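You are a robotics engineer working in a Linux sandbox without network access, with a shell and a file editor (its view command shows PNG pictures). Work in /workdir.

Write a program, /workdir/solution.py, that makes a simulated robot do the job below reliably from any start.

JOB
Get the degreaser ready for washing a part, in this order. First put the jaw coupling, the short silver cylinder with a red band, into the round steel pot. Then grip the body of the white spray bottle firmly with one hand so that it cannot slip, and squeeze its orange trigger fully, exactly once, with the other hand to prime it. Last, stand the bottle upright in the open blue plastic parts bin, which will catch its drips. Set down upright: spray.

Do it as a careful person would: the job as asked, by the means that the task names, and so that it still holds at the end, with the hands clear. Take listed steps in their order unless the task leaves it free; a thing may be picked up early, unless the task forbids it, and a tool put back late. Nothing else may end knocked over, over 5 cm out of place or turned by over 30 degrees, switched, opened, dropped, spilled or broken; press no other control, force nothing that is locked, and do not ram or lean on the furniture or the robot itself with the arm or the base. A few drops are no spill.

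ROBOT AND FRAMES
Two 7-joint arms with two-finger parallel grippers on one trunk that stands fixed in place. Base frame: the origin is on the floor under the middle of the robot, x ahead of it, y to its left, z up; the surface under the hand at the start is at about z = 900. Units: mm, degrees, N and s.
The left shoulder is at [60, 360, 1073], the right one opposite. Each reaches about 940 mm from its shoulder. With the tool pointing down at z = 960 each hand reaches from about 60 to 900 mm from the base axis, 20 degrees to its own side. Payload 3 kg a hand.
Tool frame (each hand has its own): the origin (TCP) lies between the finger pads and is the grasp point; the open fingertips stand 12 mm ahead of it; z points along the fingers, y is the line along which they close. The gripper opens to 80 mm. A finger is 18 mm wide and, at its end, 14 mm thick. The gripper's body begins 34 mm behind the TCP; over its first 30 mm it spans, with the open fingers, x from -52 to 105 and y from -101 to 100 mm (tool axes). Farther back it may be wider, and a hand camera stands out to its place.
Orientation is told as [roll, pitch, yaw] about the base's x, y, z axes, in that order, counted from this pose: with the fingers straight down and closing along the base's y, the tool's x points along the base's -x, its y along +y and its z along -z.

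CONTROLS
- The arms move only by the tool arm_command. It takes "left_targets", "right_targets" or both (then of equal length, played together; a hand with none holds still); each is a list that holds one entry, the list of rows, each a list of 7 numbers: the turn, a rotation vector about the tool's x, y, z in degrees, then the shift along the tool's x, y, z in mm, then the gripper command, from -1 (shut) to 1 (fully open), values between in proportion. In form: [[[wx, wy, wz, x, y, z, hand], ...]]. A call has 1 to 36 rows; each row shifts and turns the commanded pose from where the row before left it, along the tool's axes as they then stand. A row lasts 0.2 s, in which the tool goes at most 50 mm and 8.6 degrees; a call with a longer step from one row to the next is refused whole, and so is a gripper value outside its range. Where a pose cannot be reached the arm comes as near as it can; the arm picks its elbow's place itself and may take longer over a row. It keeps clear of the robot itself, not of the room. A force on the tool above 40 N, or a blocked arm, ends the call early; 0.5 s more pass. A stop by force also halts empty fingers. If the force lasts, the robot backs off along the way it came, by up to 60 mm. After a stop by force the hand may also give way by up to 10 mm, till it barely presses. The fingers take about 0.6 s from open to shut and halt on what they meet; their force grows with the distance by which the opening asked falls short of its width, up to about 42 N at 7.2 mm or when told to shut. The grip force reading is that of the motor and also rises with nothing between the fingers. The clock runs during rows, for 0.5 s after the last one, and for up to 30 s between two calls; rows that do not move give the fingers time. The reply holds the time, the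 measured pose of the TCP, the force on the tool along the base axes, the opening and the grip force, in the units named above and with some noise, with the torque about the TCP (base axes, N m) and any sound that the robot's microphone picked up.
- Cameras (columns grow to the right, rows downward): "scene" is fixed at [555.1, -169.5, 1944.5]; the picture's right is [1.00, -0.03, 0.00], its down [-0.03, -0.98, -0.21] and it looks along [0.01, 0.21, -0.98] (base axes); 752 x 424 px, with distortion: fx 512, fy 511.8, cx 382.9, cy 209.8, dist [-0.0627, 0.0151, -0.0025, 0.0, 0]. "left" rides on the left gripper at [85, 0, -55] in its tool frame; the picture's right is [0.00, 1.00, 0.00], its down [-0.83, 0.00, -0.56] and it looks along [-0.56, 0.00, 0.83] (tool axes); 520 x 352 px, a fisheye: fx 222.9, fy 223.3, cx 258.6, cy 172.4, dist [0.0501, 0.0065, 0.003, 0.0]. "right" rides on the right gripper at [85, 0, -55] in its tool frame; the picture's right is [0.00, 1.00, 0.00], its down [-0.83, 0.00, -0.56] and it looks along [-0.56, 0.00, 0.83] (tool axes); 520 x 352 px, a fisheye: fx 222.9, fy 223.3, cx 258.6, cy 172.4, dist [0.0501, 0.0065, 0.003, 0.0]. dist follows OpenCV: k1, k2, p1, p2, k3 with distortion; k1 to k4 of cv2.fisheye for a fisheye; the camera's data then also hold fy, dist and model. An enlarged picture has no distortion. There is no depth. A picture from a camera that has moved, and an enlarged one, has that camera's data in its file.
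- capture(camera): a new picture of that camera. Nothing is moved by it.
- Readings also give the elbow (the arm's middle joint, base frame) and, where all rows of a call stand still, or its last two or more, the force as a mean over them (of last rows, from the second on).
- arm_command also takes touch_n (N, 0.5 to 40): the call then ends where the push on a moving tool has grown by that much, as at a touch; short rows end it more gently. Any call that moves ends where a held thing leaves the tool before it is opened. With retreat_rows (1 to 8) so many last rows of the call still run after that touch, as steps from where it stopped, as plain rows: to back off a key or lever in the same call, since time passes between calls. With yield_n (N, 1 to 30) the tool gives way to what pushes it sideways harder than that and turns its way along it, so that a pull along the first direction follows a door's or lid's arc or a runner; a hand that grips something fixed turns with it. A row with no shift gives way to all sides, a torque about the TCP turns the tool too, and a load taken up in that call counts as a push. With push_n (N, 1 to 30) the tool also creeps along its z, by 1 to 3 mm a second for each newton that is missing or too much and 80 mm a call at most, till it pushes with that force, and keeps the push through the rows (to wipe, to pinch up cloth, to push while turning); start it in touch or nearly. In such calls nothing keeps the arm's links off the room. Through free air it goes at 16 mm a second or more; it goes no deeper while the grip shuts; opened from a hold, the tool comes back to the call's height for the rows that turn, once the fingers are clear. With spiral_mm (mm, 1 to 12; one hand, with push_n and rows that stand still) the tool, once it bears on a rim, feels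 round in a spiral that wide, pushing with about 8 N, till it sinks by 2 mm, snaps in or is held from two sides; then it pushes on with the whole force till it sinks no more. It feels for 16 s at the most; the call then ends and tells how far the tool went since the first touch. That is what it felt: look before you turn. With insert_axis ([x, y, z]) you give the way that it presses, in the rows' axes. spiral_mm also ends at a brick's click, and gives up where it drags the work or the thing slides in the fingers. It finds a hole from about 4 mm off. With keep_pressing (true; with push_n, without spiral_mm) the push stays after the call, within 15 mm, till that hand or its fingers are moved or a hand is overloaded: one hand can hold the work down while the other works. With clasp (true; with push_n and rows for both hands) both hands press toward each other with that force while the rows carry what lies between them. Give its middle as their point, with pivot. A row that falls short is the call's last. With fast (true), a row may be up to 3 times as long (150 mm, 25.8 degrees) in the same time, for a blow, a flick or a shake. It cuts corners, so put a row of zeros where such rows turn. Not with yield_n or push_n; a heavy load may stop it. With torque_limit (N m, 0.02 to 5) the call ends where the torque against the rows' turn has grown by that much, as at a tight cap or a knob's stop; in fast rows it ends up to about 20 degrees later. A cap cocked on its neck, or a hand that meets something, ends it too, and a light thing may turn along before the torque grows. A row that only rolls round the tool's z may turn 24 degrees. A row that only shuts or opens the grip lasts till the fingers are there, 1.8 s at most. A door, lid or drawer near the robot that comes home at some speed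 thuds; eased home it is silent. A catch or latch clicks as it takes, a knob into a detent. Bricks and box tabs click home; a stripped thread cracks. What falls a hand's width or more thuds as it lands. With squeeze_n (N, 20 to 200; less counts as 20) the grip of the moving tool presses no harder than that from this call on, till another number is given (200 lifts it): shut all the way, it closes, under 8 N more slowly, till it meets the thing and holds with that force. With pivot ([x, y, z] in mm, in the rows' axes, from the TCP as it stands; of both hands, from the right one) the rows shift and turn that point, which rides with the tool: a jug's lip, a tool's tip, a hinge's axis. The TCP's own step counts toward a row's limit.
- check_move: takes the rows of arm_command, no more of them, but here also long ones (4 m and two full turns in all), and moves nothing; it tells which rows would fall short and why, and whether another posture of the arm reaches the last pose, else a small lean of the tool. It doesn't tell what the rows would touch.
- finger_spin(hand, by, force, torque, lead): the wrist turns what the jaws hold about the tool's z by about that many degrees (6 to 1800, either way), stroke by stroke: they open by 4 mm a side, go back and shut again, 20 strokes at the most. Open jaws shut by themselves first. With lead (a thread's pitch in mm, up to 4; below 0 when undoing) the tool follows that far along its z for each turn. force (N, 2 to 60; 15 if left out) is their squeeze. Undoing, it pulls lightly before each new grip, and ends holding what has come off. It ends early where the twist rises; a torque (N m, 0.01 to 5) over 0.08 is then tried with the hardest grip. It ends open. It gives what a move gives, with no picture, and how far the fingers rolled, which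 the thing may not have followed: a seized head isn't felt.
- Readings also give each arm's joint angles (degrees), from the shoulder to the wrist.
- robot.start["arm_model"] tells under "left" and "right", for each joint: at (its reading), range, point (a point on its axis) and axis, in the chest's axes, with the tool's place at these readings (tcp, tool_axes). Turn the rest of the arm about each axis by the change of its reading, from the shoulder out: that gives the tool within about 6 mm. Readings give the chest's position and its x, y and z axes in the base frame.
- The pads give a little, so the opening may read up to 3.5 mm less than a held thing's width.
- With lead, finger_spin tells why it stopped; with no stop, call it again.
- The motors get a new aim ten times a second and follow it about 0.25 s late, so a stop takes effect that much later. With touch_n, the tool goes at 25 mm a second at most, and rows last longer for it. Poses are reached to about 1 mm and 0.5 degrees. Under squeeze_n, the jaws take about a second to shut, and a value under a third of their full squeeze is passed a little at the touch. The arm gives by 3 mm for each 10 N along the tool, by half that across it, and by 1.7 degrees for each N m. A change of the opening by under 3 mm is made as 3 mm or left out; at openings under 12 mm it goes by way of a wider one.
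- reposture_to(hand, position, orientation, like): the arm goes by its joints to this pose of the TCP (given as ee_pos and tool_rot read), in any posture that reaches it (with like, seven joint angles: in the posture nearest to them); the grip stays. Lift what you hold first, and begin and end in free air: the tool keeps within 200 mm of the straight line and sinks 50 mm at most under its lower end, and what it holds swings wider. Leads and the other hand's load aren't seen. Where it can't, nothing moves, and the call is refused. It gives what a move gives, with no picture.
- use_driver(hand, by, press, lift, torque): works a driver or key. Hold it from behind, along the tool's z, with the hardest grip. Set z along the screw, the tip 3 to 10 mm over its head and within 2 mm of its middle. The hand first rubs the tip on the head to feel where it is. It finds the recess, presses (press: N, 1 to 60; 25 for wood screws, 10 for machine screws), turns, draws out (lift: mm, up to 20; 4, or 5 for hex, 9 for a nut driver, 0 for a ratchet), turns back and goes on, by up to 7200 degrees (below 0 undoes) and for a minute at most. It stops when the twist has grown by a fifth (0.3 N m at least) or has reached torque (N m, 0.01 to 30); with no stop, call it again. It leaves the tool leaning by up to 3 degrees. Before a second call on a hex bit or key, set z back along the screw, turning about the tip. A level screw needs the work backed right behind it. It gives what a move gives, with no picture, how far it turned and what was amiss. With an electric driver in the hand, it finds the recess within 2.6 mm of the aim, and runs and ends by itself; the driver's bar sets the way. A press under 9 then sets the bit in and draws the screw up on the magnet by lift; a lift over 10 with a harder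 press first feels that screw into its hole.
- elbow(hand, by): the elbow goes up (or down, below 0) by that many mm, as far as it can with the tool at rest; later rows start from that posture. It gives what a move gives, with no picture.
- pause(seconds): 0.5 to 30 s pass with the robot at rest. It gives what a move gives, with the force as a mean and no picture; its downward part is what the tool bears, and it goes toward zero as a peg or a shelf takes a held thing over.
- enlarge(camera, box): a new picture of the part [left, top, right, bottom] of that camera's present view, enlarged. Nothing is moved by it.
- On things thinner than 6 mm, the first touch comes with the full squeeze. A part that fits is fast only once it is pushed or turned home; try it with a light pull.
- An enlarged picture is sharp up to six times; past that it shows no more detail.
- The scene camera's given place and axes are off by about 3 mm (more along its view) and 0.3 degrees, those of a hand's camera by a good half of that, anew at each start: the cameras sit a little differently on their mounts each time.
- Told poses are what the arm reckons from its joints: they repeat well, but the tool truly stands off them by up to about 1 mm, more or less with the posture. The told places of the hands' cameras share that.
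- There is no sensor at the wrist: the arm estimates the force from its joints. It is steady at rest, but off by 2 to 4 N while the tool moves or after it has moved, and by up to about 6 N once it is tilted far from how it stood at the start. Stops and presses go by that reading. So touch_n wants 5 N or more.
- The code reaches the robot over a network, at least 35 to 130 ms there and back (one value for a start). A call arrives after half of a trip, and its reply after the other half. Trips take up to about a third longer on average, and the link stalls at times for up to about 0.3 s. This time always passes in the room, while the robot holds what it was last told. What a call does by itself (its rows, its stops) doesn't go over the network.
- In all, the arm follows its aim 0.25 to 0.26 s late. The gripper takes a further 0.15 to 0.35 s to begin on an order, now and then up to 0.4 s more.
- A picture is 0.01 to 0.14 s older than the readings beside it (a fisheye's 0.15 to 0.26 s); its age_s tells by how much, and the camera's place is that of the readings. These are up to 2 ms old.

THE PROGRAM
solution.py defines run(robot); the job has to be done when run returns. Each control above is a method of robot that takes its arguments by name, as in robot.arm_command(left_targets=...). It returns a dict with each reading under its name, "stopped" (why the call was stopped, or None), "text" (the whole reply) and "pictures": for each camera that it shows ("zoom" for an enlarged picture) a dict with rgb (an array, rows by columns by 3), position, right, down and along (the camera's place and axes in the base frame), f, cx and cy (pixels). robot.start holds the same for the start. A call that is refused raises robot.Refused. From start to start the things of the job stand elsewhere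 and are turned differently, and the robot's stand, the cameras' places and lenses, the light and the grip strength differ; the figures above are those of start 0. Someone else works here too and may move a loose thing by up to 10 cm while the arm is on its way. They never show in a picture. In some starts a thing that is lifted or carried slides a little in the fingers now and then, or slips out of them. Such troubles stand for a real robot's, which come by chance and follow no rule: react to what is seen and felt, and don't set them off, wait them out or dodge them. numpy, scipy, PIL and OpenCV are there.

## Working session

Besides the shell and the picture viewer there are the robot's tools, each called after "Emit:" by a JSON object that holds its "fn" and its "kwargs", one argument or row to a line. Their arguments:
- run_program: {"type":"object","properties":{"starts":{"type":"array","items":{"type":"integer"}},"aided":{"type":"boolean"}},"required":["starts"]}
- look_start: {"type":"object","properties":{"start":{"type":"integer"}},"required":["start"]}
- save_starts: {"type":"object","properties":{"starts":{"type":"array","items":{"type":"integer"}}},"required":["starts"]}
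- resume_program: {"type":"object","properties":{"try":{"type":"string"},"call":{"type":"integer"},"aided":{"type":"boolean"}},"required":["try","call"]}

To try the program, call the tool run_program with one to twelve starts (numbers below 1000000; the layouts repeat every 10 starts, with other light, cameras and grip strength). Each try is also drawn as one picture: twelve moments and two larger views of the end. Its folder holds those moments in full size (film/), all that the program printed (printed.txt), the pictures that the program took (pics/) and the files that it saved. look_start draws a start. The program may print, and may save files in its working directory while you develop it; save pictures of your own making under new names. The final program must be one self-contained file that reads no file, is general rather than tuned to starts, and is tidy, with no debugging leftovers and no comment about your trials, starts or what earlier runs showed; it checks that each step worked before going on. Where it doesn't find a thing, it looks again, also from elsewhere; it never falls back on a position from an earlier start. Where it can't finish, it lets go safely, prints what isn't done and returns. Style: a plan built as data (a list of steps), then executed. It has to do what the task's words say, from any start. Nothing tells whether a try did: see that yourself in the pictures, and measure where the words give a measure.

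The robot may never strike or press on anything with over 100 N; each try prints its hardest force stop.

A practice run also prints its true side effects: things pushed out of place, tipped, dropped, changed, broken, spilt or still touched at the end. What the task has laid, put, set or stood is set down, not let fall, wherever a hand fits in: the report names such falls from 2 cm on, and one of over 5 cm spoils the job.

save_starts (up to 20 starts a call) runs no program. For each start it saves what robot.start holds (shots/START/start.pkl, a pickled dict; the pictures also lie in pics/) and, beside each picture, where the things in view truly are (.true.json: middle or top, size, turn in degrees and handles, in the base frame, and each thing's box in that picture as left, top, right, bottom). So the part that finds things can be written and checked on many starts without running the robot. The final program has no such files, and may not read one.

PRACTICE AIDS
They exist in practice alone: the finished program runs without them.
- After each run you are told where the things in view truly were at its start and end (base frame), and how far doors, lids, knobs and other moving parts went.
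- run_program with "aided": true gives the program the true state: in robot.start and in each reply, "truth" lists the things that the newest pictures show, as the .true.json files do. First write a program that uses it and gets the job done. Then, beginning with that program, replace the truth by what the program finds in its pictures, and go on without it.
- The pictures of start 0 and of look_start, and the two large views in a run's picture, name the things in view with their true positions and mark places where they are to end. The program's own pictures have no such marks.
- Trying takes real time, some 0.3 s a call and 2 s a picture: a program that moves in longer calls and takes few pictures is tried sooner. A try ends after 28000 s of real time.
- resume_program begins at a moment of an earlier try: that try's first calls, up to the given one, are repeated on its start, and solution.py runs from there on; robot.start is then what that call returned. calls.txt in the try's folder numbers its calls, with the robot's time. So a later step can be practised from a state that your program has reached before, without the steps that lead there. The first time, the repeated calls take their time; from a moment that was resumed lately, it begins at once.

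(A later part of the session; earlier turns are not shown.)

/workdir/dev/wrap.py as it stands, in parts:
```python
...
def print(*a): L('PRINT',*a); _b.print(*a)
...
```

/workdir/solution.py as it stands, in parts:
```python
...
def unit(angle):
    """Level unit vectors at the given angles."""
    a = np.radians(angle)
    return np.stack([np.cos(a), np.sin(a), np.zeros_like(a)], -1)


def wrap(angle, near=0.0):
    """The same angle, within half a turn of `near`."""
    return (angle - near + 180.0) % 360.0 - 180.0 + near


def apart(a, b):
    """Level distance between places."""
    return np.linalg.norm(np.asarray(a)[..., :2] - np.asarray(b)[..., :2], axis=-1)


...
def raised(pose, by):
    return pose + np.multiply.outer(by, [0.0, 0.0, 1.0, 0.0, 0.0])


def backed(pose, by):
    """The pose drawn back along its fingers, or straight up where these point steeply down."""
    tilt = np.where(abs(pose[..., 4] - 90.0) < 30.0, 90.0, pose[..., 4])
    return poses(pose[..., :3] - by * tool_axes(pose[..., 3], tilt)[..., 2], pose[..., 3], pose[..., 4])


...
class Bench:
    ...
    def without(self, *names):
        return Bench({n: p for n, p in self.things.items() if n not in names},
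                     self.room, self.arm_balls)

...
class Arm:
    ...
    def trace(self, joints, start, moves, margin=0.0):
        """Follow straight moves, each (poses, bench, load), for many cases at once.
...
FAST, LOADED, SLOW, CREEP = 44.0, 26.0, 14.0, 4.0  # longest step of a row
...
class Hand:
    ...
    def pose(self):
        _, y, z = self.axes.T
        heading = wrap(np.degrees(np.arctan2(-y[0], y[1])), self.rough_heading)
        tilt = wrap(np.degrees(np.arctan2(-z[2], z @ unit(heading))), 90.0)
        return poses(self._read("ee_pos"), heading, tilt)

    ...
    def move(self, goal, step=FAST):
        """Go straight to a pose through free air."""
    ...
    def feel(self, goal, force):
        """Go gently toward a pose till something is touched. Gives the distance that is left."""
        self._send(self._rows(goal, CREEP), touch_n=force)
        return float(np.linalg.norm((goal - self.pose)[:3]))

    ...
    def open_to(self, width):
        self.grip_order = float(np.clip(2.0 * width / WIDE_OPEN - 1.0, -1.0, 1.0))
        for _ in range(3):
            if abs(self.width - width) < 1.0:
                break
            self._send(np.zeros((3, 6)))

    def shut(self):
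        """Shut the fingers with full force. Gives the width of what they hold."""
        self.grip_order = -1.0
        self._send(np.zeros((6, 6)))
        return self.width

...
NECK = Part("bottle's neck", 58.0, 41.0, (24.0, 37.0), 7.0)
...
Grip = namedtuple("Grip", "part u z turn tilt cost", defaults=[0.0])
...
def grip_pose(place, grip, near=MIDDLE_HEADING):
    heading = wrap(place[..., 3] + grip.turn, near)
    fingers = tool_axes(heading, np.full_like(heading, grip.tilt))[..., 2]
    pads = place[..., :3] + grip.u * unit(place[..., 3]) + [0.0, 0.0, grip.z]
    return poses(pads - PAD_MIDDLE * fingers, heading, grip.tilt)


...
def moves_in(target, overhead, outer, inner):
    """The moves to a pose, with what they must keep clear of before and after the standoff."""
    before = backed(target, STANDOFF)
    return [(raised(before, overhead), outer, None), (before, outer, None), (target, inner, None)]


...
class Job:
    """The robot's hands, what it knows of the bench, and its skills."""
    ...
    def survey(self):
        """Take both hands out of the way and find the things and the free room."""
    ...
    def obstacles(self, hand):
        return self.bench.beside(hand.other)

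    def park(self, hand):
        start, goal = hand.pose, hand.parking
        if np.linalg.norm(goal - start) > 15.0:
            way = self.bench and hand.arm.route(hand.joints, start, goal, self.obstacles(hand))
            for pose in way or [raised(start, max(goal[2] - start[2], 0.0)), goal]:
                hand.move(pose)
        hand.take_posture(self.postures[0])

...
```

View /tmp/a.png

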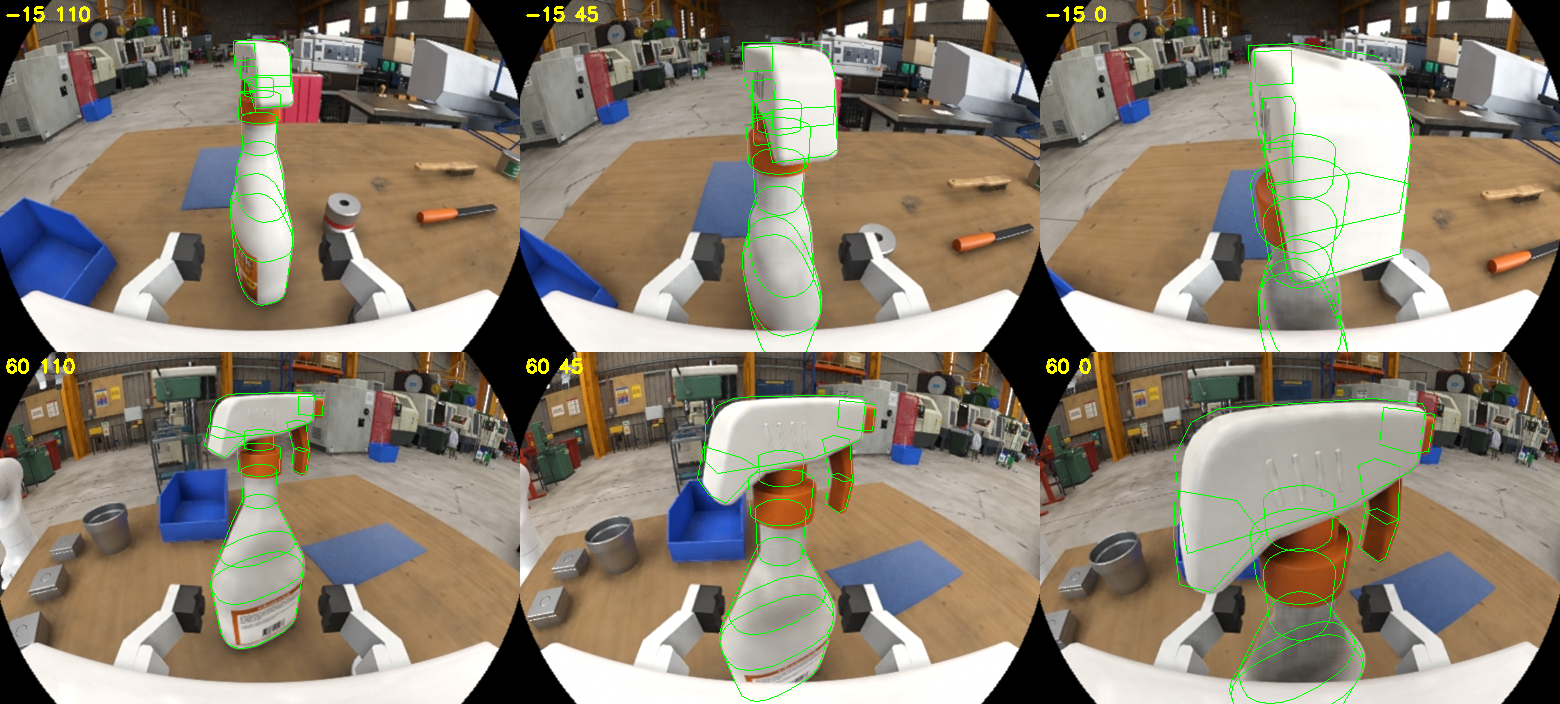

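```bash
cd /workdir && cat > /tmp/exp.py <<'E'

def _bottle(r):
    for t in r.get('truth') or []:
        if t['name']=='degreaser spray':
            p=np.array([*t['centre'][:2],900.,wrap(t['yaw']+180)]); p[:2]-=3*unit(p[3])[:2]
            return p,t['centre'][2],t.get('tilt',0)
def run(robot):
    job=Job(robot); job.survey(); rng=np.random.default_rng(int(robot.start['left_ee_pos'][0]*10+robot.start['right_ee_pos'][1]*10)%1000)
    def state(h):
        p,z,t=_bottle(h.reading); rel=(np.array([p[0],p[1],z])-h.pose[:3])@np.array([unit(h.pose[3]+180),unit(h.pose[3]+270),[0,0,1]]).T
        return np.round([*rel,t,h.width]).astype(int)
    n=0
    while n<8:
        for h in job.hands: job.park(h)
        place,_,tilt=_bottle(robot.capture(camera='scene')); job.bench.things['bottle']=place.copy()
        if tilt>3: print('TIPPED'); return
        opts=[]
        for h in job.hands:
            ob=job.obstacles(h)
            for turn in range(-90,91,15):
                g=Grip(NECK,0,197,turn+180,183); t=grip_pose(place,g); mv=moves_in(t,150,ob,ob.without('bottle'))
                c=h.arm.trace(h.joints,h.pose,mv+[(raised(t,116),ob.without('bottle'),None),(backed(raised(t,116),100),ob.without('bottle'),None)],3)[1][0]
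                if np.isfinite(c): opts.append((c+rng.uniform(0,3),turn,h,t,mv))
        if not opts: print('no grip'); return
        _,turn,h,t,mv=min(opts,key=lambda o:o[0]); t0=raised(t,-13); print('grip',h.name,turn,end=': ')
        h.open_to(58); h.move(mv[0][0]); h.move(backed(t0,110)); h.move(backed(t0,20),LOADED)
        if apart(_bottle(robot.capture(camera='scene'))[0],place)>8: h.move(backed(t0,110)); print('moved'); continue
        h.move(t0,SLOW); h.open_to(41); h.move(t,CREEP); event=False
        while n<8 and not event:
            n+=1; h.shut(); s0=last=state(h); lift=(32,116)[n%2]; up=raised(t,lift)
            try:
                for k,p in enumerate((up,backed(up,100),up)):
                    h.move(p,SLOW); s=state(h)
                    if abs(s-last).max()>2: print(f'[{n}.{k} lift {lift} {s0.tolist()}->{s.tolist()}]',end=' '); last=s
            except Setback as e: print(f'[{n} OUT lift {lift} {state(h).tolist()}]',end=' '); event=True
            if not event: h.feel(raised(t,-5),10)
            if abs(last-s0)[2:4].max()>4: event=True
            if not event: h.open_to(41); h.move(t,CREEP); print('.',end='')
        h.open_to(41); h.move(t0,CREEP); h.open_to(70); print('rel',state(h).tolist()); h.move(backed(t0,110),SLOW)
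E
cat src/*.py /tmp/exp.py > solution.py
```

```text
(no output)
```

Emit:
{"fn": "run_program", "kwargs": {
  "starts": [40,41,42,44,45,46,47,49,34,39,26,37],
  "aided": true
}}

```text
start 40: the program ran to its end; ended at 198 s after 80 calls; force stops 0; side effects: none; picture: runs/019_start40/film.png
truly, at the start (base frame, mm): jaw coupling middle [775.0, -229.0, 928.0], turned 113.0 degrees; oil pot middle [574.0, 49.0, 940.0], turned -29.0 degrees; degreaser spray middle [752.0, 116.0, 1035.0], turned 1.0 degrees; degreaser spray trigger middle [715.0, 115.0, 1125.0], turned to -0.0 degrees (shut 0.0, open 20.0); blue parts bin top [635.0, 256.0, 904.0], turned -98.0 degrees; housing blank middle [400.0, -20.0, 915.0], turned -79.0 degrees; sponge middle [420.0, -220.0, 916.0]; blue parts bin middle [635.0, 256.0, 945.0], turned -98.0 degrees; housing blank middle [400.0, 220.0, 915.0], turned -93.0 degrees; housing blank middle [400.0, 100.0, 915.0], turned -86.0 degrees; belt pulley middle [591.0, -320.0, 915.0], turned -93.0 degrees
truly, at the end (base frame, mm): jaw coupling middle [775.0, -229.0, 928.0], turned 113.0 degrees; oil pot middle [574.0, 49.0, 940.0], turned -29.0 degrees; degreaser spray middle [757.0, 110.0, 1035.0], turned 1.0 degrees; degreaser spray trigger middle [720.0, 110.0, 1125.0], turned to -0.0 degrees (shut 0.0, open 20.0); blue parts bin top [627.0, 299.0, 904.0], turned -83.0 degrees; blue parts bin middle [627.0, 299.0, 945.0], turned -83.0 degrees; housing blank middle [400.0, 220.0, 915.0], turned -93.0 degrees; shop rag middle [1020.0, 6.0, 901.0], its own corners [[889.0, 66.0, 901.0], [889.0, 63.0, 903.0], [1149.0, 62.0, 903.0], [1150.0, 64.0, 901.0]], 52% lying open; bow shackle middle [400.0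, -506.0, 910.0], turned -93.0 degrees; housing blank middle [400.0, 100.0, 915.0], turned -86.0 degrees; bow shackle middle [520.0, -506.0, 910.0], turned -86.0 degrees; sponge middle [420.0, -220.0, 916.0]
truly, parts that move: degreaser spray trigger turns from 0 (shut) to 20 (open) degrees: -0 at the start, -0 to -0 on the way, -0 at the end
grip left 90: ........rel [9, 5, -49, 0, 70]

start 41: the program ran to its end; ended at 235 s after 94 calls; force stops 0; side effects: none; picture: runs/019_start41/film.png
truly, at the start (base frame, mm): jaw coupling middle [690.0, -462.0, 928.0], turned 85.0 degrees; oil pot middle [616.0, -112.0, 940.0], turned -19.0 degrees; degreaser spray middle [796.0, -220.0, 1035.0], turned 179.0 degrees; degreaser spray trigger middle [833.0, -221.0, 1125.0], turned to -0.0 degrees (shut 0.0, open 20.0); blue parts bin top [626.0, 244.0, 904.0], turned 126.0 degrees; belt pulley middle [600.0, -456.0, 915.0], turned -93.0 degrees; blue parts bin middle [626.0, 244.0, 945.0], turned 126.0 degrees; sponge middle [370.0, -270.0, 916.0]; bow shackle middle [470.0, -556.0, 910.0], turned -86.0 degrees; housing blank middle [350.0, 50.0, 915.0], turned -86.0 degrees; housing blank middle [350.0, 170.0, 915.0], turned -93.0 degrees; bow shackle middle [350.0, -556.0, 910.0], turned -93.0 degrees; hand file middle [750.0, -550.0, 911.0], turned -93.0 degrees; housing blank middle [350.0, -70.0, 915.0], turned -79.0 degrees
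truly, at the end (base frame, mm): jaw coupling middle [690.0, -462.0, 928.0], turned 85.0 degrees; oil pot middle [616.0, -112.0, 940.0], turned -19.0 degrees; degreaser spray middle [795.0, -219.0, 1035.0], turned 178.0 degrees; degreaser spray trigger middle [832.0, -220.0, 1125.0], turned to -0.0 degrees (shut 0.0, open 20.0); blue parts bin top [626.0, 244.0, 904.0], turned 126.0 degrees; belt pulley middle [600.0, -456.0, 915.0], turned -93.0 degrees; hand file middle [750.0, -550.0, 911.0], turned -93.0 degrees; bow shackle middle [470.0, -556.0, 910.0], turned -86.0 degrees; shop rag middle [970.0, -44.0, 901.0], its own corners [[839.0, 16.0, 901.0], [839.0, 13.0, 903.0], [1099.0, 12.0, 903.0], [1100.0, 14.0, 901.0]], 52% lying open; sponge middle [370.0, -270.0, 916.0]; wire brush middle [900.0, -650.0, 920.0], turned -90.0 degrees
truly, parts that move: degreaser spray trigger turns from 0 (shut) to 20 (open) degrees: -0 at the start, -0 to -0 on the way, -0 at the end
grip right -45: ..[3.1 lift 116 [4, 0, -62, 0, 29]->[-7, 0, -64, 5, 26]] rel [4, 1, -50, 0, 70]
grip right 60: .....rel [3, 2, -49, 0, 70]

start 42: the program ran to its end; ended at 110 s after 46 calls; force stops 0; side effects: degreaser tipped; degreaser was dropped, not set down; picture: runs/019_start42/film.png
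truly, at the start (base frame, mm): jaw coupling middle [705.0, -166.0, 928.0], turned -61.0 degrees; oil pot middle [559.0, 322.0, 940.0], turned 90.0 degrees; degreaser spray middle [818.0, -140.0, 1035.0], turned -99.0 degrees; degreaser spray trigger middle [824.0, -103.0, 1125.0], turned to -0.0 degrees (shut 0.0, open 20.0); blue parts bin top [702.0, 117.0, 904.0], turned -20.0 degrees; sponge middle [370.0, -170.0, 916.0]; blue parts bin middle [702.0, 117.0, 945.0], turned -20.0 degrees; belt pulley middle [600.0, -321.0, 915.0], turned -93.0 degrees; housing blank middle [350.0, 270.0, 915.0], turned -93.0 degrees; housing blank middle [350.0, 30.0, 915.0], turned -79.0 degrees
truly, at the end (base frame, mm): jaw coupling middle [703.0, -164.0, 928.0], turned -57.0 degrees; oil pot middle [559.0, 322.0, 940.0], turned 90.0 degrees; degreaser spray middle [982.0, -228.0, 927.0], turned -99.0 degrees; degreaser spray trigger middle [1077.0, -207.0, 925.0], turned to -0.0 degrees (shut 0.0, open 20.0); blue parts bin top [702.0, 117.0, 904.0], turned -20.0 degrees; bow shackle middle [350.0, -456.0, 910.0], turned -93.0 degrees; housing blank middle [350.0, 270.0, 915.0], turned -93.0 degrees; bow shackle middle [470.0, -456.0, 910.0], turned -86.0 degrees
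truly, parts that move: degreaser spray trigger turns from 0 (shut) to 20 (open) degrees: -0 at the start, -0 to -0 on the way, -0 at the end
grip right -30: ..[3 OUT lift 116 [105, -160, -265, 92, 0]] rel [37, -182, -157, 91, 70]
TIPPED

start 44: the program ran to its end; ended at 185 s after 78 calls; force stops 0; side effects: none; picture: runs/019_start44/film.png
truly, at the start (base frame, mm): jaw coupling middle [713.0, -268.0, 928.0], turned -34.0 degrees; oil pot middle [631.0, -39.0, 940.0], turned -26.0 degrees; degreaser spray middle [792.0, -142.0, 1035.0], turned -75.0 degrees; degreaser spray trigger middle [783.0, -106.0, 1125.0], turned to -0.0 degrees (shut 0.0, open 20.0); blue parts bin top [849.0, 167.0, 904.0], turned 77.0 degrees; housing blank middle [350.0, 220.0, 915.0], turned -93.0 degrees; housing blank middle [350.0, 100.0, 915.0], turned -86.0 degrees; belt pulley middle [600.0, -399.0, 915.0], turned -93.0 degrees; bow shackle middle [470.0, -506.0, 910.0], turned -86.0 degrees; housing blank middle [350.0, -20.0, 915.0], turned -79.0 degrees; hand file middle [750.0, -500.0, 911.0], turned -93.0 degrees
truly, at the end (base frame, mm): jaw coupling middle [713.0, -268.0, 928.0], turned -34.0 degrees; oil pot middle [631.0, -39.0, 940.0], turned -26.0 degrees; degreaser spray middle [792.0, -130.0, 1035.0], turned -81.0 degrees; degreaser spray trigger middle [786.0, -94.0, 1125.0], turned to -0.0 degrees (shut 0.0, open 20.0); blue parts bin top [849.0, 167.0, 904.0], turned 77.0 degrees; hand file middle [750.0, -500.0, 911.0], turned -93.0 degrees; belt pulley middle [600.0, -399.0, 915.0], turned -93.0 degrees; shop rag middle [970.0, 6.0, 901.0], its own corners [[839.0, 66.0, 901.0], [839.0, 63.0, 903.0], [1099.0, 62.0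, 903.0], [1100.0, 64.0, 901.0]], 52% lying open; wire brush middle [900.0, -600.0, 920.0], turned -90.0 degrees; housing blank middle [350.0, 220.0, 915.0], turned -93.0 degrees; bow shackle middle [470.0, -506.0, 910.0], turned -86.0 degrees
truly, parts that move: degreaser spray trigger turns from 0 (shut) to 20 (open) degrees: -0 at the start, -0 to -0 on the way, -0 at the end
grip right -15: ...[4.0 lift 32 [2, -1, -62, 1, 29]->[6, 0, -64, 3, 29]] ....[8 OUT lift 32 [24, 0, -82, 4, 0]] rel [15, -1, -49, 0, 70]

start 45: the program ran to its end; ended at 200 s after 76 calls; force stops 0; side effects: none; picture: runs/019_start45/film.png
truly, at the start (base frame, mm): jaw coupling middle [633.0, -123.0, 928.0], turned -78.0 degrees; oil pot middle [642.0, 31.0, 940.0], turned 53.0 degrees; degreaser spray middle [758.0, -119.0, 1035.0], turned -178.0 degrees; degreaser spray trigger middle [795.0, -118.0, 1125.0], turned to -0.0 degrees (shut 0.0, open 20.0); blue parts bin top [812.0, 240.0, 904.0], turned -160.0 degrees; sponge middle [420.0, -220.0, 916.0]; housing blank middle [400.0, 100.0, 915.0], turned -86.0 degrees; housing blank middle [400.0, 220.0, 915.0], turned -93.0 degrees; housing blank middle [400.0, -20.0, 915.0], turned -79.0 degrees; belt pulley middle [650.0, -406.0, 915.0], turned -93.0 degrees
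truly, at the end (base frame, mm): jaw coupling middle [633.0, -123.0, 928.0], turned -78.0 degrees; oil pot middle [642.0, 31.0, 940.0], turned 53.0 degrees; degreaser spray middle [760.0, -118.0, 1035.0], turned -177.0 degrees; degreaser spray trigger middle [797.0, -116.0, 1125.0], turned to -0.0 degrees (shut 0.0, open 20.0); blue parts bin top [812.0, 240.0, 904.0], turned -160.0 degrees; belt pulley middle [650.0, -406.0, 915.0], turned -93.0 degrees; hand file middle [800.0, -500.0, 911.0], turned -93.0 degrees; sponge middle [420.0, -220.0, 916.0]; bow shackle middle [520.0, -506.0, 910.0], turned -86.0 degrees; shop rag middle [1020.0, 6.0, 901.0], its own corners [[889.0, 66.0, 901.0], [889.0, 63.0, 903.0], [1149.0, 62.0, 903.0], [1150.0, 64.0, 901.0]], 52% lying open; housing blank middle [400.0, -20.0, 915.0], turned -79.0 degrees; housing blank middle [400.0, 220.0, 915.0], turned -93.0 degrees
truly, parts that move: degreaser spray trigger turns from 0 (shut) to 20 (open) degrees: -0 at the start, -0 to -0 on the way, -0 at the end
grip right 75: ........rel [5, -2, -49, 0, 70]

start 46: the program ran to its end; ended at 200 s after 78 calls; force stops 0; side effects: none; picture: runs/019_start46/film.png
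truly, at the start (base frame, mm): jaw coupling middle [773.0, -247.0, 928.0], turned -154.0 degrees; oil pot middle [523.0, -22.0, 940.0], turned 19.0 degrees; degreaser spray middle [722.0, 122.0, 1035.0], turned -177.0 degrees; degreaser spray trigger middle [758.0, 124.0, 1125.0], turned to -0.0 degrees (shut 0.0, open 20.0); blue parts bin top [502.0, 312.0, 904.0], turned -168.0 degrees; belt pulley middle [600.0, -261.0, 915.0], turned -93.0 degrees; blue parts bin middle [502.0, 312.0, 945.0], turned -168.0 degrees; housing blank middle [350.0, 220.0, 915.0], turned -93.0 degrees; sponge middle [370.0, -220.0, 916.0]; housing blank middle [350.0, 100.0, 915.0], turned -86.0 degrees; hand file middle [750.0, -500.0, 911.0], turned -93.0 degrees; housing blank middle [350.0, -20.0, 915.0], turned -79.0 degrees
truly, at the end (base frame, mm): jaw coupling middle [773.0, -247.0, 928.0], turned -154.0 degrees; oil pot middle [523.0, -22.0, 940.0], turned 19.0 degrees; degreaser spray middle [723.0, 119.0, 1035.0], turned -178.0 degrees; degreaser spray trigger middle [760.0, 120.0, 1125.0], turned to -0.0 degrees (shut 0.0, open 20.0); blue parts bin top [502.0, 312.0, 904.0], turned -168.0 degrees; blue parts bin middle [502.0, 312.0, 945.0], turned -168.0 degrees; housing blank middle [350.0, -20.0, 915.0], turned -79.0 degrees; housing blank middle [350.0, 100.0, 915.0], turned -86.0 degrees; belt pulley middle [600.0, -261.0, 915.0], turned -93.0 degrees; shop rag middle [970.0, 6.0, 901.0], its own corners [[839.0, 66.0, 901.0], [839.0, 63.0, 903.0], [1099.0, 62.0, 903.0], [1100.0, 64.0, 901.0]], 52% lying open; housing blank middle [350.0, 220.0, 915.0], turned -93.0 degrees; bow shackle middle [350.0, -506.0, 910.0], turned -93.0 degrees; sponge middle [370.0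, -220.0, 916.0]; bow shackle middle [470.0, -506.0, 910.0], turned -86.0 degrees
truly, parts that move: degreaser spray trigger turns from 0 (shut) to 20 (open) degrees: -0 at the start, -0 to -0 on the way, -0 at the end
grip left 45: ........rel [1, -3, -49, 0, 70]

start 47: the program ran to its end; ended at 203 s after 81 calls; force stops 0; side effects: none; picture: runs/019_start47/film.png
truly, at the start (base frame, mm): jaw coupling middle [749.0, -318.0, 928.0], turned -164.0 degrees; oil pot middle [695.0, -194.0, 940.0], turned -6.0 degrees; degreaser spray middle [574.0, -213.0, 1035.0], turned 121.0 degrees; degreaser spray trigger middle [593.0, -245.0, 1125.0], turned to -0.0 degrees (shut 0.0, open 20.0); blue parts bin top [718.0, 249.0, 904.0], turned 144.0 degrees; sponge middle [420.0, -220.0, 916.0]; housing blank middle [400.0, 100.0, 915.0], turned -86.0 degrees; bow shackle middle [520.0, -506.0, 910.0], turned -86.0 degrees; housing blank middle [400.0, 220.0, 915.0], turned -93.0 degrees; bow shackle middle [400.0, -506.0, 910.0], turned -93.0 degrees; housing blank middle [400.0, -20.0, 915.0], turned -79.0 degrees; belt pulley middle [650.0, -472.0, 915.0], turned -93.0 degrees; blue parts bin middle [718.0, 249.0, 945.0], turned 144.0 degrees; hand file middle [800.0, -500.0, 911.0], turned -93.0 degrees
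truly, at the end (base frame, mm): jaw coupling middle [749.0, -318.0, 928.0], turned -164.0 degrees; oil pot middle [695.0, -194.0, 940.0], turned -6.0 degrees; degreaser spray middle [579.0, -212.0, 1035.0], turned 121.0 degrees; degreaser spray trigger middle [598.0, -244.0, 1125.0], turned to -0.0 degrees (shut 0.0, open 20.0); blue parts bin top [718.0, 249.0, 904.0], turned 144.0 degrees; sponge middle [420.0, -220.0, 916.0]; housing blank middle [400.0, -20.0, 915.0], turned -79.0 degrees; housing blank middle [400.0, 100.0, 915.0], turned -86.0 degrees; housing blank middle [400.0, 220.0, 915.0], turned -93.0 degrees; bow shackle middle [520.0, -506.0, 910.0], turned -86.0 degrees; belt pulley middle [650.0, -472.0, 915.0], turned -93.0 degrees; bow shackle middle [400.0, -506.0, 910.0], turned -93.0 degrees; main bench screw drawer middle [476.0, 30.0, 665.0], slid to 0.0 (shut 0.0, open 400.0)
truly, parts that move: degreaser spray trigger turns from 0 (shut) to 20 (open) degrees: -0 at the start, -0 to -0 on the way, -0 at the end; main bench screw drawer slides from 0 (shut) to 400 (open) mm: 0 at the start, 0 to 0 on the way, 0 at the end
grip right 15: ........rel [5, 4, -49, 0, 70]

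start 49: the program ran to its end; ended at 191 s after 80 calls; force stops 0; side effects: none; picture: runs/019_start49/film.png
truly, at the start (base frame, mm): jaw coupling middle [770.0, -253.0, 928.0], turned -48.0 degrees; oil pot middle [469.0, 163.0, 940.0], turned 77.0 degrees; degreaser spray middle [706.0, -118.0, 1035.0], turned -170.0 degrees; degreaser spray trigger middle [743.0, -111.0, 1125.0], turned to -0.0 degrees (shut 0.0, open 20.0); blue parts bin top [675.0, 209.0, 904.0], turned -15.0 degrees; blue parts bin middle [675.0, 209.0, 945.0], turned -15.0 degrees; housing blank middle [350.0, 170.0, 915.0], turned -93.0 degrees; belt pulley middle [600.0, -253.0, 915.0], turned -93.0 degrees; sponge middle [370.0, -270.0, 916.0]; housing blank middle [350.0, 50.0, 915.0], turned -86.0 degrees; housing blank middle [350.0, -70.0, 915.0], turned -79.0 degrees
truly, at the end (base frame, mm): jaw coupling middle [770.0, -254.0, 928.0], turned -49.0 degrees; oil pot middle [469.0, 163.0, 940.0], turned 77.0 degrees; degreaser spray middle [701.0, -113.0, 1035.0], turned -170.0 degrees; degreaser spray trigger middle [737.0, -107.0, 1125.0], turned to -0.0 degrees (shut 0.0, open 20.0); blue parts bin top [675.0, 209.0, 904.0], turned -15.0 degrees; belt pulley middle [600.0, -253.0, 915.0], turned -93.0 degrees; hand file middle [750.0, -550.0, 911.0], turned -93.0 degrees; shop rag middle [970.0, -44.0, 901.0], its own corners [[839.0, 16.0, 901.0], [839.0, 13.0, 903.0], [1099.0, 12.0, 903.0], [1100.0, 14.0, 901.0]], 52% lying open; sponge middle [370.0, -270.0, 916.0]; housing blank middle [350.0, -70.0, 915.0], turned -79.0 degrees; bow shackle middle [470.0, -556.0, 910.0], turned -86.0 degrees
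truly, parts that move: degreaser spray trigger turns from 0 (shut) to 20 (open) degrees: -0 at the start, -0 to -0 on the way, -0 at the end
grip right 90: ........rel [9, 5, -49, 0, 70]

start 34: the program ran to its end; ended at 81 s after 38 calls; force stops 0; side effects: degreaser tipped; picture: runs/019_start34/film.png
truly, at the start (base frame, mm): jaw coupling middle [713.0, -268.0, 928.0], turned -34.0 degrees; oil pot middle [631.0, -39.0, 940.0], turned -26.0 degrees; degreaser spray middle [792.0, -142.0, 1035.0], turned -75.0 degrees; blue parts bin top [849.0, 167.0, 904.0], turned 77.0 degrees; belt pulley middle [600.0, -399.0, 915.0], turned -93.0 degrees; housing blank middle [350.0, 100.0, 915.0], turned -86.0 degrees; sponge middle [370.0, -220.0, 916.0]; housing blank middle [350.0, 220.0, 915.0], turned -93.0 degrees; bow shackle middle [470.0, -506.0, 910.0], turned -86.0 degrees; housing blank middle [350.0, -20.0, 915.0], turned -79.0 degrees; bow shackle middle [350.0, -506.0, 910.0], turned -93.0 degrees
truly, at the end (base frame, mm): jaw coupling middle [713.0, -268.0, 928.0], turned -34.0 degrees; oil pot middle [631.0, -39.0, 940.0], turned -26.0 degrees; degreaser spray middle [995.0, -122.0, 927.0], turned -75.0 degrees; degreaser spray trigger middle [1073.0, -63.0, 925.0], turned to -0.0 degrees (shut 0.0, open 20.0); blue parts bin top [849.0, 167.0, 904.0], turned 77.0 degrees; bow shackle middle [350.0, -506.0, 910.0], turned -93.0 degrees; bow shackle middle [470.0, -506.0, 910.0], turned -86.0 degrees; housing blank middle [350.0, 220.0, 915.0], turned -93.0 degrees; sponge middle [370.0, -220.0, 916.0]
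truly, parts that move: degreaser spray trigger turns from 0 (shut) to 20 (open) degrees: -0 at the start, -0 to -0 on the way, -0 at the end
grip right -45: [1.2 lift 116 [4, -1, -62, 0, 29]->[6, -1, -64, 3, 29]] .[2 OUT lift 32 [19, -7, -87, 11, 0]] rel [113, -178, -147, 88, 70]
TIPPED

start 39: the program ran to its end; ended at 178 s after 76 calls; force stops 0; side effects: degreaser tipped; degreaser was dropped, not set down; picture: runs/019_start39/film.png
truly, at the start (base frame, mm): jaw coupling middle [770.0, -253.0, 928.0], turned -48.0 degrees; oil pot middle [469.0, 163.0, 940.0], turned 77.0 degrees; degreaser spray middle [706.0, -118.0, 1035.0], turned -170.0 degrees; degreaser spray trigger middle [743.0, -111.0, 1125.0], turned to -0.0 degrees (shut 0.0, open 20.0); blue parts bin top [675.0, 209.0, 904.0], turned -15.0 degrees; blue parts bin middle [675.0, 209.0, 945.0], turned -15.0 degrees; belt pulley middle [600.0, -253.0, 915.0], turned -93.0 degrees; sponge middle [370.0, -270.0, 916.0]; housing blank middle [350.0, 170.0, 915.0], turned -93.0 degrees; housing blank middle [350.0, -70.0, 915.0], turned -79.0 degrees; bow shackle middle [470.0, -556.0, 910.0], turned -86.0 degrees
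truly, at the end (base frame, mm): jaw coupling middle [771.0, -254.0, 928.0], turned -49.0 degrees; oil pot middle [448.0, 177.0, 940.0], turned 83.0 degrees; degreaser spray middle [586.0, 33.0, 927.0], turned -104.0 degrees; degreaser spray trigger middle [507.0, 90.0, 925.0], turned to -0.0 degrees (shut 0.0, open 20.0); blue parts bin top [672.0, 258.0, 904.0], turned -33.0 degrees; bow shackle middle [350.0, -556.0, 910.0], turned -93.0 degrees; sponge middle [370.0, -270.0, 916.0]; bow shackle middle [470.0, -556.0, 910.0], turned -86.0 degrees
truly, parts that move: degreaser spray trigger turns from 0 (shut) to 20 (open) degrees: -0 at the start, -0 to -0 on the way, -0 at the end
grip right 90: .[2.1 lift 32 [-7, 0, -62, 1, 29]->[-4, 0, -61, 4, 29]] .....[7 OUT lift 116 [79, 41, -168, 38, 0]] rel [170, 90, -157, 91, 70]
TIPPED

start 26: the program ran to its end; ended at 237 s after 95 calls; force stops 0; side effects: none; picture: runs/019_start26/film.png
truly, at the start (base frame, mm): jaw coupling middle [773.0, -247.0, 928.0], turned -154.0 degrees; oil pot middle [523.0, -22.0, 940.0], turned 19.0 degrees; degreaser spray middle [722.0, 122.0, 1035.0], turned -177.0 degrees; degreaser spray trigger middle [758.0, 124.0, 1125.0], turned to -0.0 degrees (shut 0.0, open 20.0); blue parts bin top [502.0, 312.0, 904.0], turned -168.0 degrees; blue parts bin middle [502.0, 312.0, 945.0], turned -168.0 degrees; housing blank middle [350.0, 220.0, 915.0], turned -93.0 degrees; belt pulley middle [600.0, -261.0, 915.0], turned -93.0 degrees; housing blank middle [350.0, 100.0, 915.0], turned -86.0 degrees; sponge middle [370.0, -220.0, 916.0]; housing blank middle [350.0, -20.0, 915.0], turned -79.0 degrees
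truly, at the end (base frame, mm): jaw coupling middle [773.0, -247.0, 928.0], turned -154.0 degrees; oil pot middle [523.0, -22.0, 940.0], turned 19.0 degrees; degreaser spray middle [726.0, 88.0, 1035.0], turned 144.0 degrees; degreaser spray trigger middle [756.0, 67.0, 1125.0], turned to -0.0 degrees (shut 0.0, open 20.0); blue parts bin top [502.0, 312.0, 904.0], turned -168.0 degrees; blue parts bin middle [502.0, 312.0, 945.0], turned -168.0 degrees; housing blank middle [350.0, 100.0, 915.0], turned -86.0 degrees; housing blank middle [350.0, 220.0, 915.0], turned -93.0 degrees; housing blank middle [350.0, -20.0, 915.0], turned -79.0 degrees; shop rag middle [970.0, 6.0, 901.0], its own corners [[839.0, 66.0, 901.0], [839.0, 63.0, 903.0], [1099.0, 62.0, 903.0], [1100.0, 64.0, 901.0]], 52% lying open; belt pulley middle [600.0, -261.0, 915.0], turned -93.0 degrees
truly, parts that move: degreaser spray trigger turns from 0 (shut) to 20 (open) degrees: -0 at the start, -0 to -0 on the way, -0 at the end
grip right 90: .[2.1 lift 32 [5, 1, -62, 0, 29]->[-5, 1, -65, 3, 28]] [2.2 lift 32 [5, 1, -62, 0, 29]->[-19, 2, -82, 2, 24]] rel [-17, 3, -49, 1, 70]
grip right -30: ..[5.2 lift 116 [2, 0, -62, 0, 29]->[-5, 0, -64, 2, 29]] .[6.2 lift 32 [0, -3, -62, 3, 29]->[2, 0, -64, 3, 29]] .[7.0 lift 116 [10, -3, -62, 3, 29]->[7, 0, -64, 3, 29]] ..rel [12, -7, -49, 0, 70]

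start 37: the program ran to its end; ended at 194 s after 81 calls; force stops 0; side effects: none; picture: runs/019_start37/film.png
truly, at the start (base frame, mm): jaw coupling middle [749.0, -318.0, 928.0], turned -164.0 degrees; oil pot middle [695.0, -194.0, 940.0], turned -6.0 degrees; degreaser spray middle [574.0, -213.0, 1035.0], turned 121.0 degrees; degreaser spray trigger middle [593.0, -245.0, 1125.0], turned to -0.0 degrees (shut 0.0, open 20.0); blue parts bin top [718.0, 249.0, 904.0], turned 144.0 degrees; bow shackle middle [520.0, -506.0, 910.0], turned -86.0 degrees; bow shackle middle [400.0, -506.0, 910.0], turned -93.0 degrees; sponge middle [420.0, -220.0, 916.0]; housing blank middle [400.0, 100.0, 915.0], turned -86.0 degrees; housing blank middle [400.0, 220.0, 915.0], turned -93.0 degrees; belt pulley middle [650.0, -472.0, 915.0], turned -93.0 degrees; housing blank middle [400.0, -20.0, 915.0], turned -79.0 degrees
truly, at the end (base frame, mm): jaw coupling middle [749.0, -318.0, 928.0], turned -164.0 degrees; oil pot middle [695.0, -194.0, 940.0], turned -6.0 degrees; degreaser spray middle [573.0, -217.0, 1035.0], turned 145.0 degrees; degreaser spray trigger middle [603.0, -238.0, 1125.0], turned to -0.0 degrees (shut 0.0, open 20.0); blue parts bin top [718.0, 249.0, 904.0], turned 144.0 degrees; housing blank middle [400.0, -20.0, 915.0], turned -79.0 degrees; sponge middle [420.0, -220.0, 916.0]; housing blank middle [400.0, 100.0, 915.0], turned -86.0 degrees; housing blank middle [400.0, 220.0, 915.0], turned -93.0 degrees; blue parts bin middle [718.0, 249.0, 945.0], turned 144.0 degrees; belt pulley middle [650.0, -472.0, 915.0], turned -93.0 degrees; bow shackle middle [520.0, -506.0, 910.0], turned -86.0 degrees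; main bench screw drawer middle [476.0, 30.0, 665.0], slid to 0.0 (shut 0.0, open 400.0)
truly, parts that move: degreaser spray trigger turns from 0 (shut) to 20 (open) degrees: -0 at the start, -0 to -0 on the way, -0 at the end; main bench screw drawer slides from 0 (shut) to 400 (open) mm: 0 at the start, 0 to 0 on the way, 0 at the end
grip right -15: ...[4.1 lift 32 [9, 2, -61, 2, 29]->[9, -1, -63, 1, 29]] .[5.0 lift 116 [8, 0, -61, 0, 29]->[11, -1, -63, 2, 29]] ....rel [7, -3, -49, 0, 70]
```

```bash
cd /workdir && cat > /tmp/exp.py <<'E'

def _bottle(r):
    for t in r.get('truth') or []:
        if t['name']=='degreaser spray':
            p=np.array([*t['centre'][:2],900.,wrap(t['yaw']+180)]); p[:2]-=3*unit(p[3])[:2]
            return p,t['centre'][2],t.get('tilt',0)
def _trig(r):
    return [(t['centre'],t['now']) for t in r['truth'] if t['name']=='degreaser spray trigger']
def run(robot):
    import pickle
    job=Job(robot); job.survey(); h=job.hands[1]; P=[]
    for turn in (88,60,35,-15):
        job.park(h)
        place=_bottle(robot.capture(camera='scene'))[0]; job.bench.things['bottle']=place.copy()
        g=Grip(NECK,0,197,turn+180,180); t=grip_pose(place,g); ob=job.obstacles(h)
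        mv=moves_in(t,150,ob,ob.without('bottle')); print('turn',turn)
        if np.isinf(h.arm.trace(h.joints,h.pose,mv)[1][0]): print('no'); continue
        h.open_to(58); h.move(mv[0][0]); t0=raised(t,-13); h.move(backed(t0,110)); h.move(t0,SLOW); h.open_to(41); h.move(t,CREEP)
        def st():
            p,z,tl=_bottle(h.reading); rel=(p[:3]-h.pose[:3])@np.array([unit(h.pose[3]+180),unit(h.pose[3]+270)]).T
            return f'axis {np.round(rel,1).tolist()} moved {np.round((p-place)[[0,1,3]],1).tolist()} z {z} tilt {tl} trig {_trig(h.reading)}'
        for d in (0,6,10,13,16,19):
            h.move(backed(t,-d),CREEP); a=st(); w=h.shut(); print('  d',d,a,'\n      shut',w,h.squeeze,h.reading['right_force'],st())
            if d in(13,): P.append((turn,d,robot.capture(camera='right')['pictures']['right'],place)); P.append((turn,d,robot.enlarge(camera='scene',box=[330,90,500,260])['pictures']['zoom'],place))
            h.open_to(41)
            if _bottle(h.reading)[2]>1 or apart(_bottle(h.reading)[0],place)>6: break
        h.move(t,CREEP); h.move(t0,CREEP); h.open_to(70); h.move(backed(t0,110),SLOW)
    pickle.dump(P,open('P.pkl','wb'))
E
cat src/*.py /tmp/exp.py > solution.py
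```

```text
(no output)
```

Emit:
{"fn": "run_program", "kwargs": {
  "starts": [9],
  "aided": true
}}

```text
start 9: the program ran to its end; ended at 201 s after 103 calls; force stops 0; side effects: none; picture: runs/020_start9/film.png
truly, at the start (base frame, mm): jaw coupling middle [770.0, -253.0, 928.0], turned -48.0 degrees; oil pot middle [469.0, 163.0, 940.0], turned 77.0 degrees; degreaser spray middle [706.0, -118.0, 1035.0], turned -170.0 degrees; degreaser spray trigger middle [743.0, -111.0, 1125.0], turned to -0.0 degrees (shut 0.0, open 20.0); blue parts bin top [675.0, 209.0, 904.0], turned -15.0 degrees; belt pulley middle [600.0, -253.0, 915.0], turned -93.0 degrees; blue parts bin middle [675.0, 209.0, 945.0], turned -15.0 degrees; sponge middle [370.0, -270.0, 916.0]; housing blank middle [350.0, 170.0, 915.0], turned -93.0 degrees; hand file middle [750.0, -550.0, 911.0], turned -93.0 degrees; housing blank middle [350.0, -70.0, 915.0], turned -79.0 degrees; housing blank middle [350.0, 50.0, 915.0], turned -86.0 degrees
truly, at the end (base frame, mm): jaw coupling middle [770.0, -253.0, 928.0], turned -48.0 degrees; oil pot middle [469.0, 163.0, 940.0], turned 77.0 degrees; degreaser spray middle [710.0, -142.0, 1035.0], turned -177.0 degrees; degreaser spray trigger middle [746.0, -140.0, 1125.0], turned to -0.0 degrees (shut 0.0, open 20.0); blue parts bin top [675.0, 209.0, 904.0], turned -15.0 degrees; belt pulley middle [600.0, -253.0, 915.0], turned -93.0 degrees; housing blank middle [350.0, -70.0, 915.0], turned -79.0 degrees; sponge middle [370.0, -270.0, 916.0]; housing blank middle [350.0, 50.0, 915.0], turned -86.0 degrees; blue parts bin middle [675.0, 209.0, 945.0], turned -15.0 degrees; housing blank middle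 [350.0, 170.0, 915.0], turned -93.0 degrees; shop rag middle [970.0, -44.0, 901.0], its own corners [[839.0, 16.0, 901.0], [839.0, 13.0, 903.0], [1099.0, 12.0, 903.0], [1100.0, 14.0, 901.0]], 52% lying open
truly, parts that move: degreaser spray trigger turns from 0 (shut) to 20 (open) degrees: -0 at the start, -0 to -0 on the way, -0 at the end
-1.7, -0.2] axis [3.3, 0.2] moved [0.0, 0.0, 0.0] z 1035.0 tilt 0 trig [([745.0, -120.0, 1125.0], -0.0)]
  d 6 axis [-2.5, -0.0] moved [0.0, 0.0, 0.0] z 1035.0 tilt 0 trig [([745.0, -119.0, 1125.0], -0.0)] 
      shut 29.1 43.2 [5.2, -2.5, 1.7] axis [-4.2, 0.3] moved [-1.0, -0.1, 1.0] z 1035.0 tilt 0 trig [([744.0, -119.0, 1125.0], -0.0)]
  d 10 axis [-4.3, -0.2] moved [1.0, 1.9, 1.0] z 1035.0 tilt 1 trig [([746.0, -116.0, 1125.0], -0.0)] 
      shut 29.0 43.3 [1.0, -4.8, -0.1] axis [-7.1, 0.3] moved [0.0, -0.1, 1.0] z 1035.0 tilt 0 trig [([745.0, -119.0, 1125.0], -0.0)]
  d 13 axis [-8.6, -1.7] moved [2.0, 0.9, 1.0] z 1036.0 tilt 1 trig [([749.0, -118.0, 1125.0], -0.0)] 
      shut 27.2 43.5 [3.7, -3.2, -0.6] axis [-10.0, 0.1] moved [0.0, -0.1, 1.0] z 1035.0 tilt 0 trig [([745.0, -120.0, 1125.0], -0.0)]
  d 16 axis [-11.2, -2.4] moved [3.0, 1.0, 0.0] z 1036.0 tilt 2 trig [([751.0, -118.0, 1125.0], -0.0)] 
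      shut 11.9 42.7 [2.3, -1.8, 2.3] axis [-20.9, -0.6] moved [-1.1, -7.7, -5.0] z 1036.0 tilt 2 trig [([744.0, -127.0, 1126.0], -0.0)]
turn 35
no
turn -15
  d 0 axis [2.5, -0.2] moved [0.0, 0.0, 0.0] z 1035.0 tilt 0 trig [([745.0, -139.0, 1125.0], -0.0)] 
      shut 28.9 43.6 [3.0, -0.3, -4.9] axis [2.5, -0.1] moved [0.0, 0.0, 0.0] z 1035.0 tilt 0 trig [([745.0, -138.0, 1125.0], -0.0)]
  d 6 axis [-2.6, -0.1] moved [0.0, 0.0, 0.0] z 1035.0 tilt 0 trig [([745.0, -138.0, 1125.0], -0.0)] 
      shut 29.0 42.8 [2.3, 1.5, -4.5] axis [-2.5, -0.0] moved [0.0, 0.0, 0.0] z 1035.0 tilt 0 trig [([745.0, -138.0, 1125.0], -0.0)]
  d 10 axis [-6.9, 0.0] moved [0.0, 0.0, 0.0] z 1035.0 tilt 0 trig [([745.0, -138.0, 1125.0], -0.0)] 
      shut 28.9 42.9 [4.3, -0.8, -4.3] axis [-7.0, 0.2] moved [0.0, 0.0, 0.0] z 1035.0 tilt 0 trig [([745.0, -138.0, 1125.0], -0.0)]
  d 13 axis [-10.1, -0.5] moved [0.0, 0.0, 0.0] z 1035.0 tilt 0 trig [([745.0, -138.0, 1125.0], -0.0)] 
      shut 27.5 43.4 [3.3, 0.3, -4.3] axis [-10.2, -0.2] moved [-0.0, 0.1, -1.0] z 1035.0 tilt 0 trig [([745.0, -139.0, 1125.0], -0.0)]
  d 16 axis [-12.6, -0.3] moved [-0.0, 0.1, -1.0] z 1035.0 tilt 0 trig [([745.0, -139.0, 1125.0], -0.0)] 
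      shut 16.4 43.9 [3.8, 2.3, -3.0] axis [-17.4, 0.2] moved [-4.0, 1.0, 0.0] z 1035.0 tilt 1 trig [([741.0, -137.0, 1126.0], -0.0)]
  d 19 axis [-14.6, -0.0] moved [0.0, 0.0, 0.0] z 1035.0 tilt 1 trig [([746.0, -139.0, 1125.0], -0.0)] 
      shut 15.7 42.7 [1.5, 3.1, -3.7] axis [-18.4, 0.1] moved [-2.0, 0.1, -1.0] z 1035.0 tilt 0 trig [([744.0, -139.0, 1125.0], -0.0)]
```

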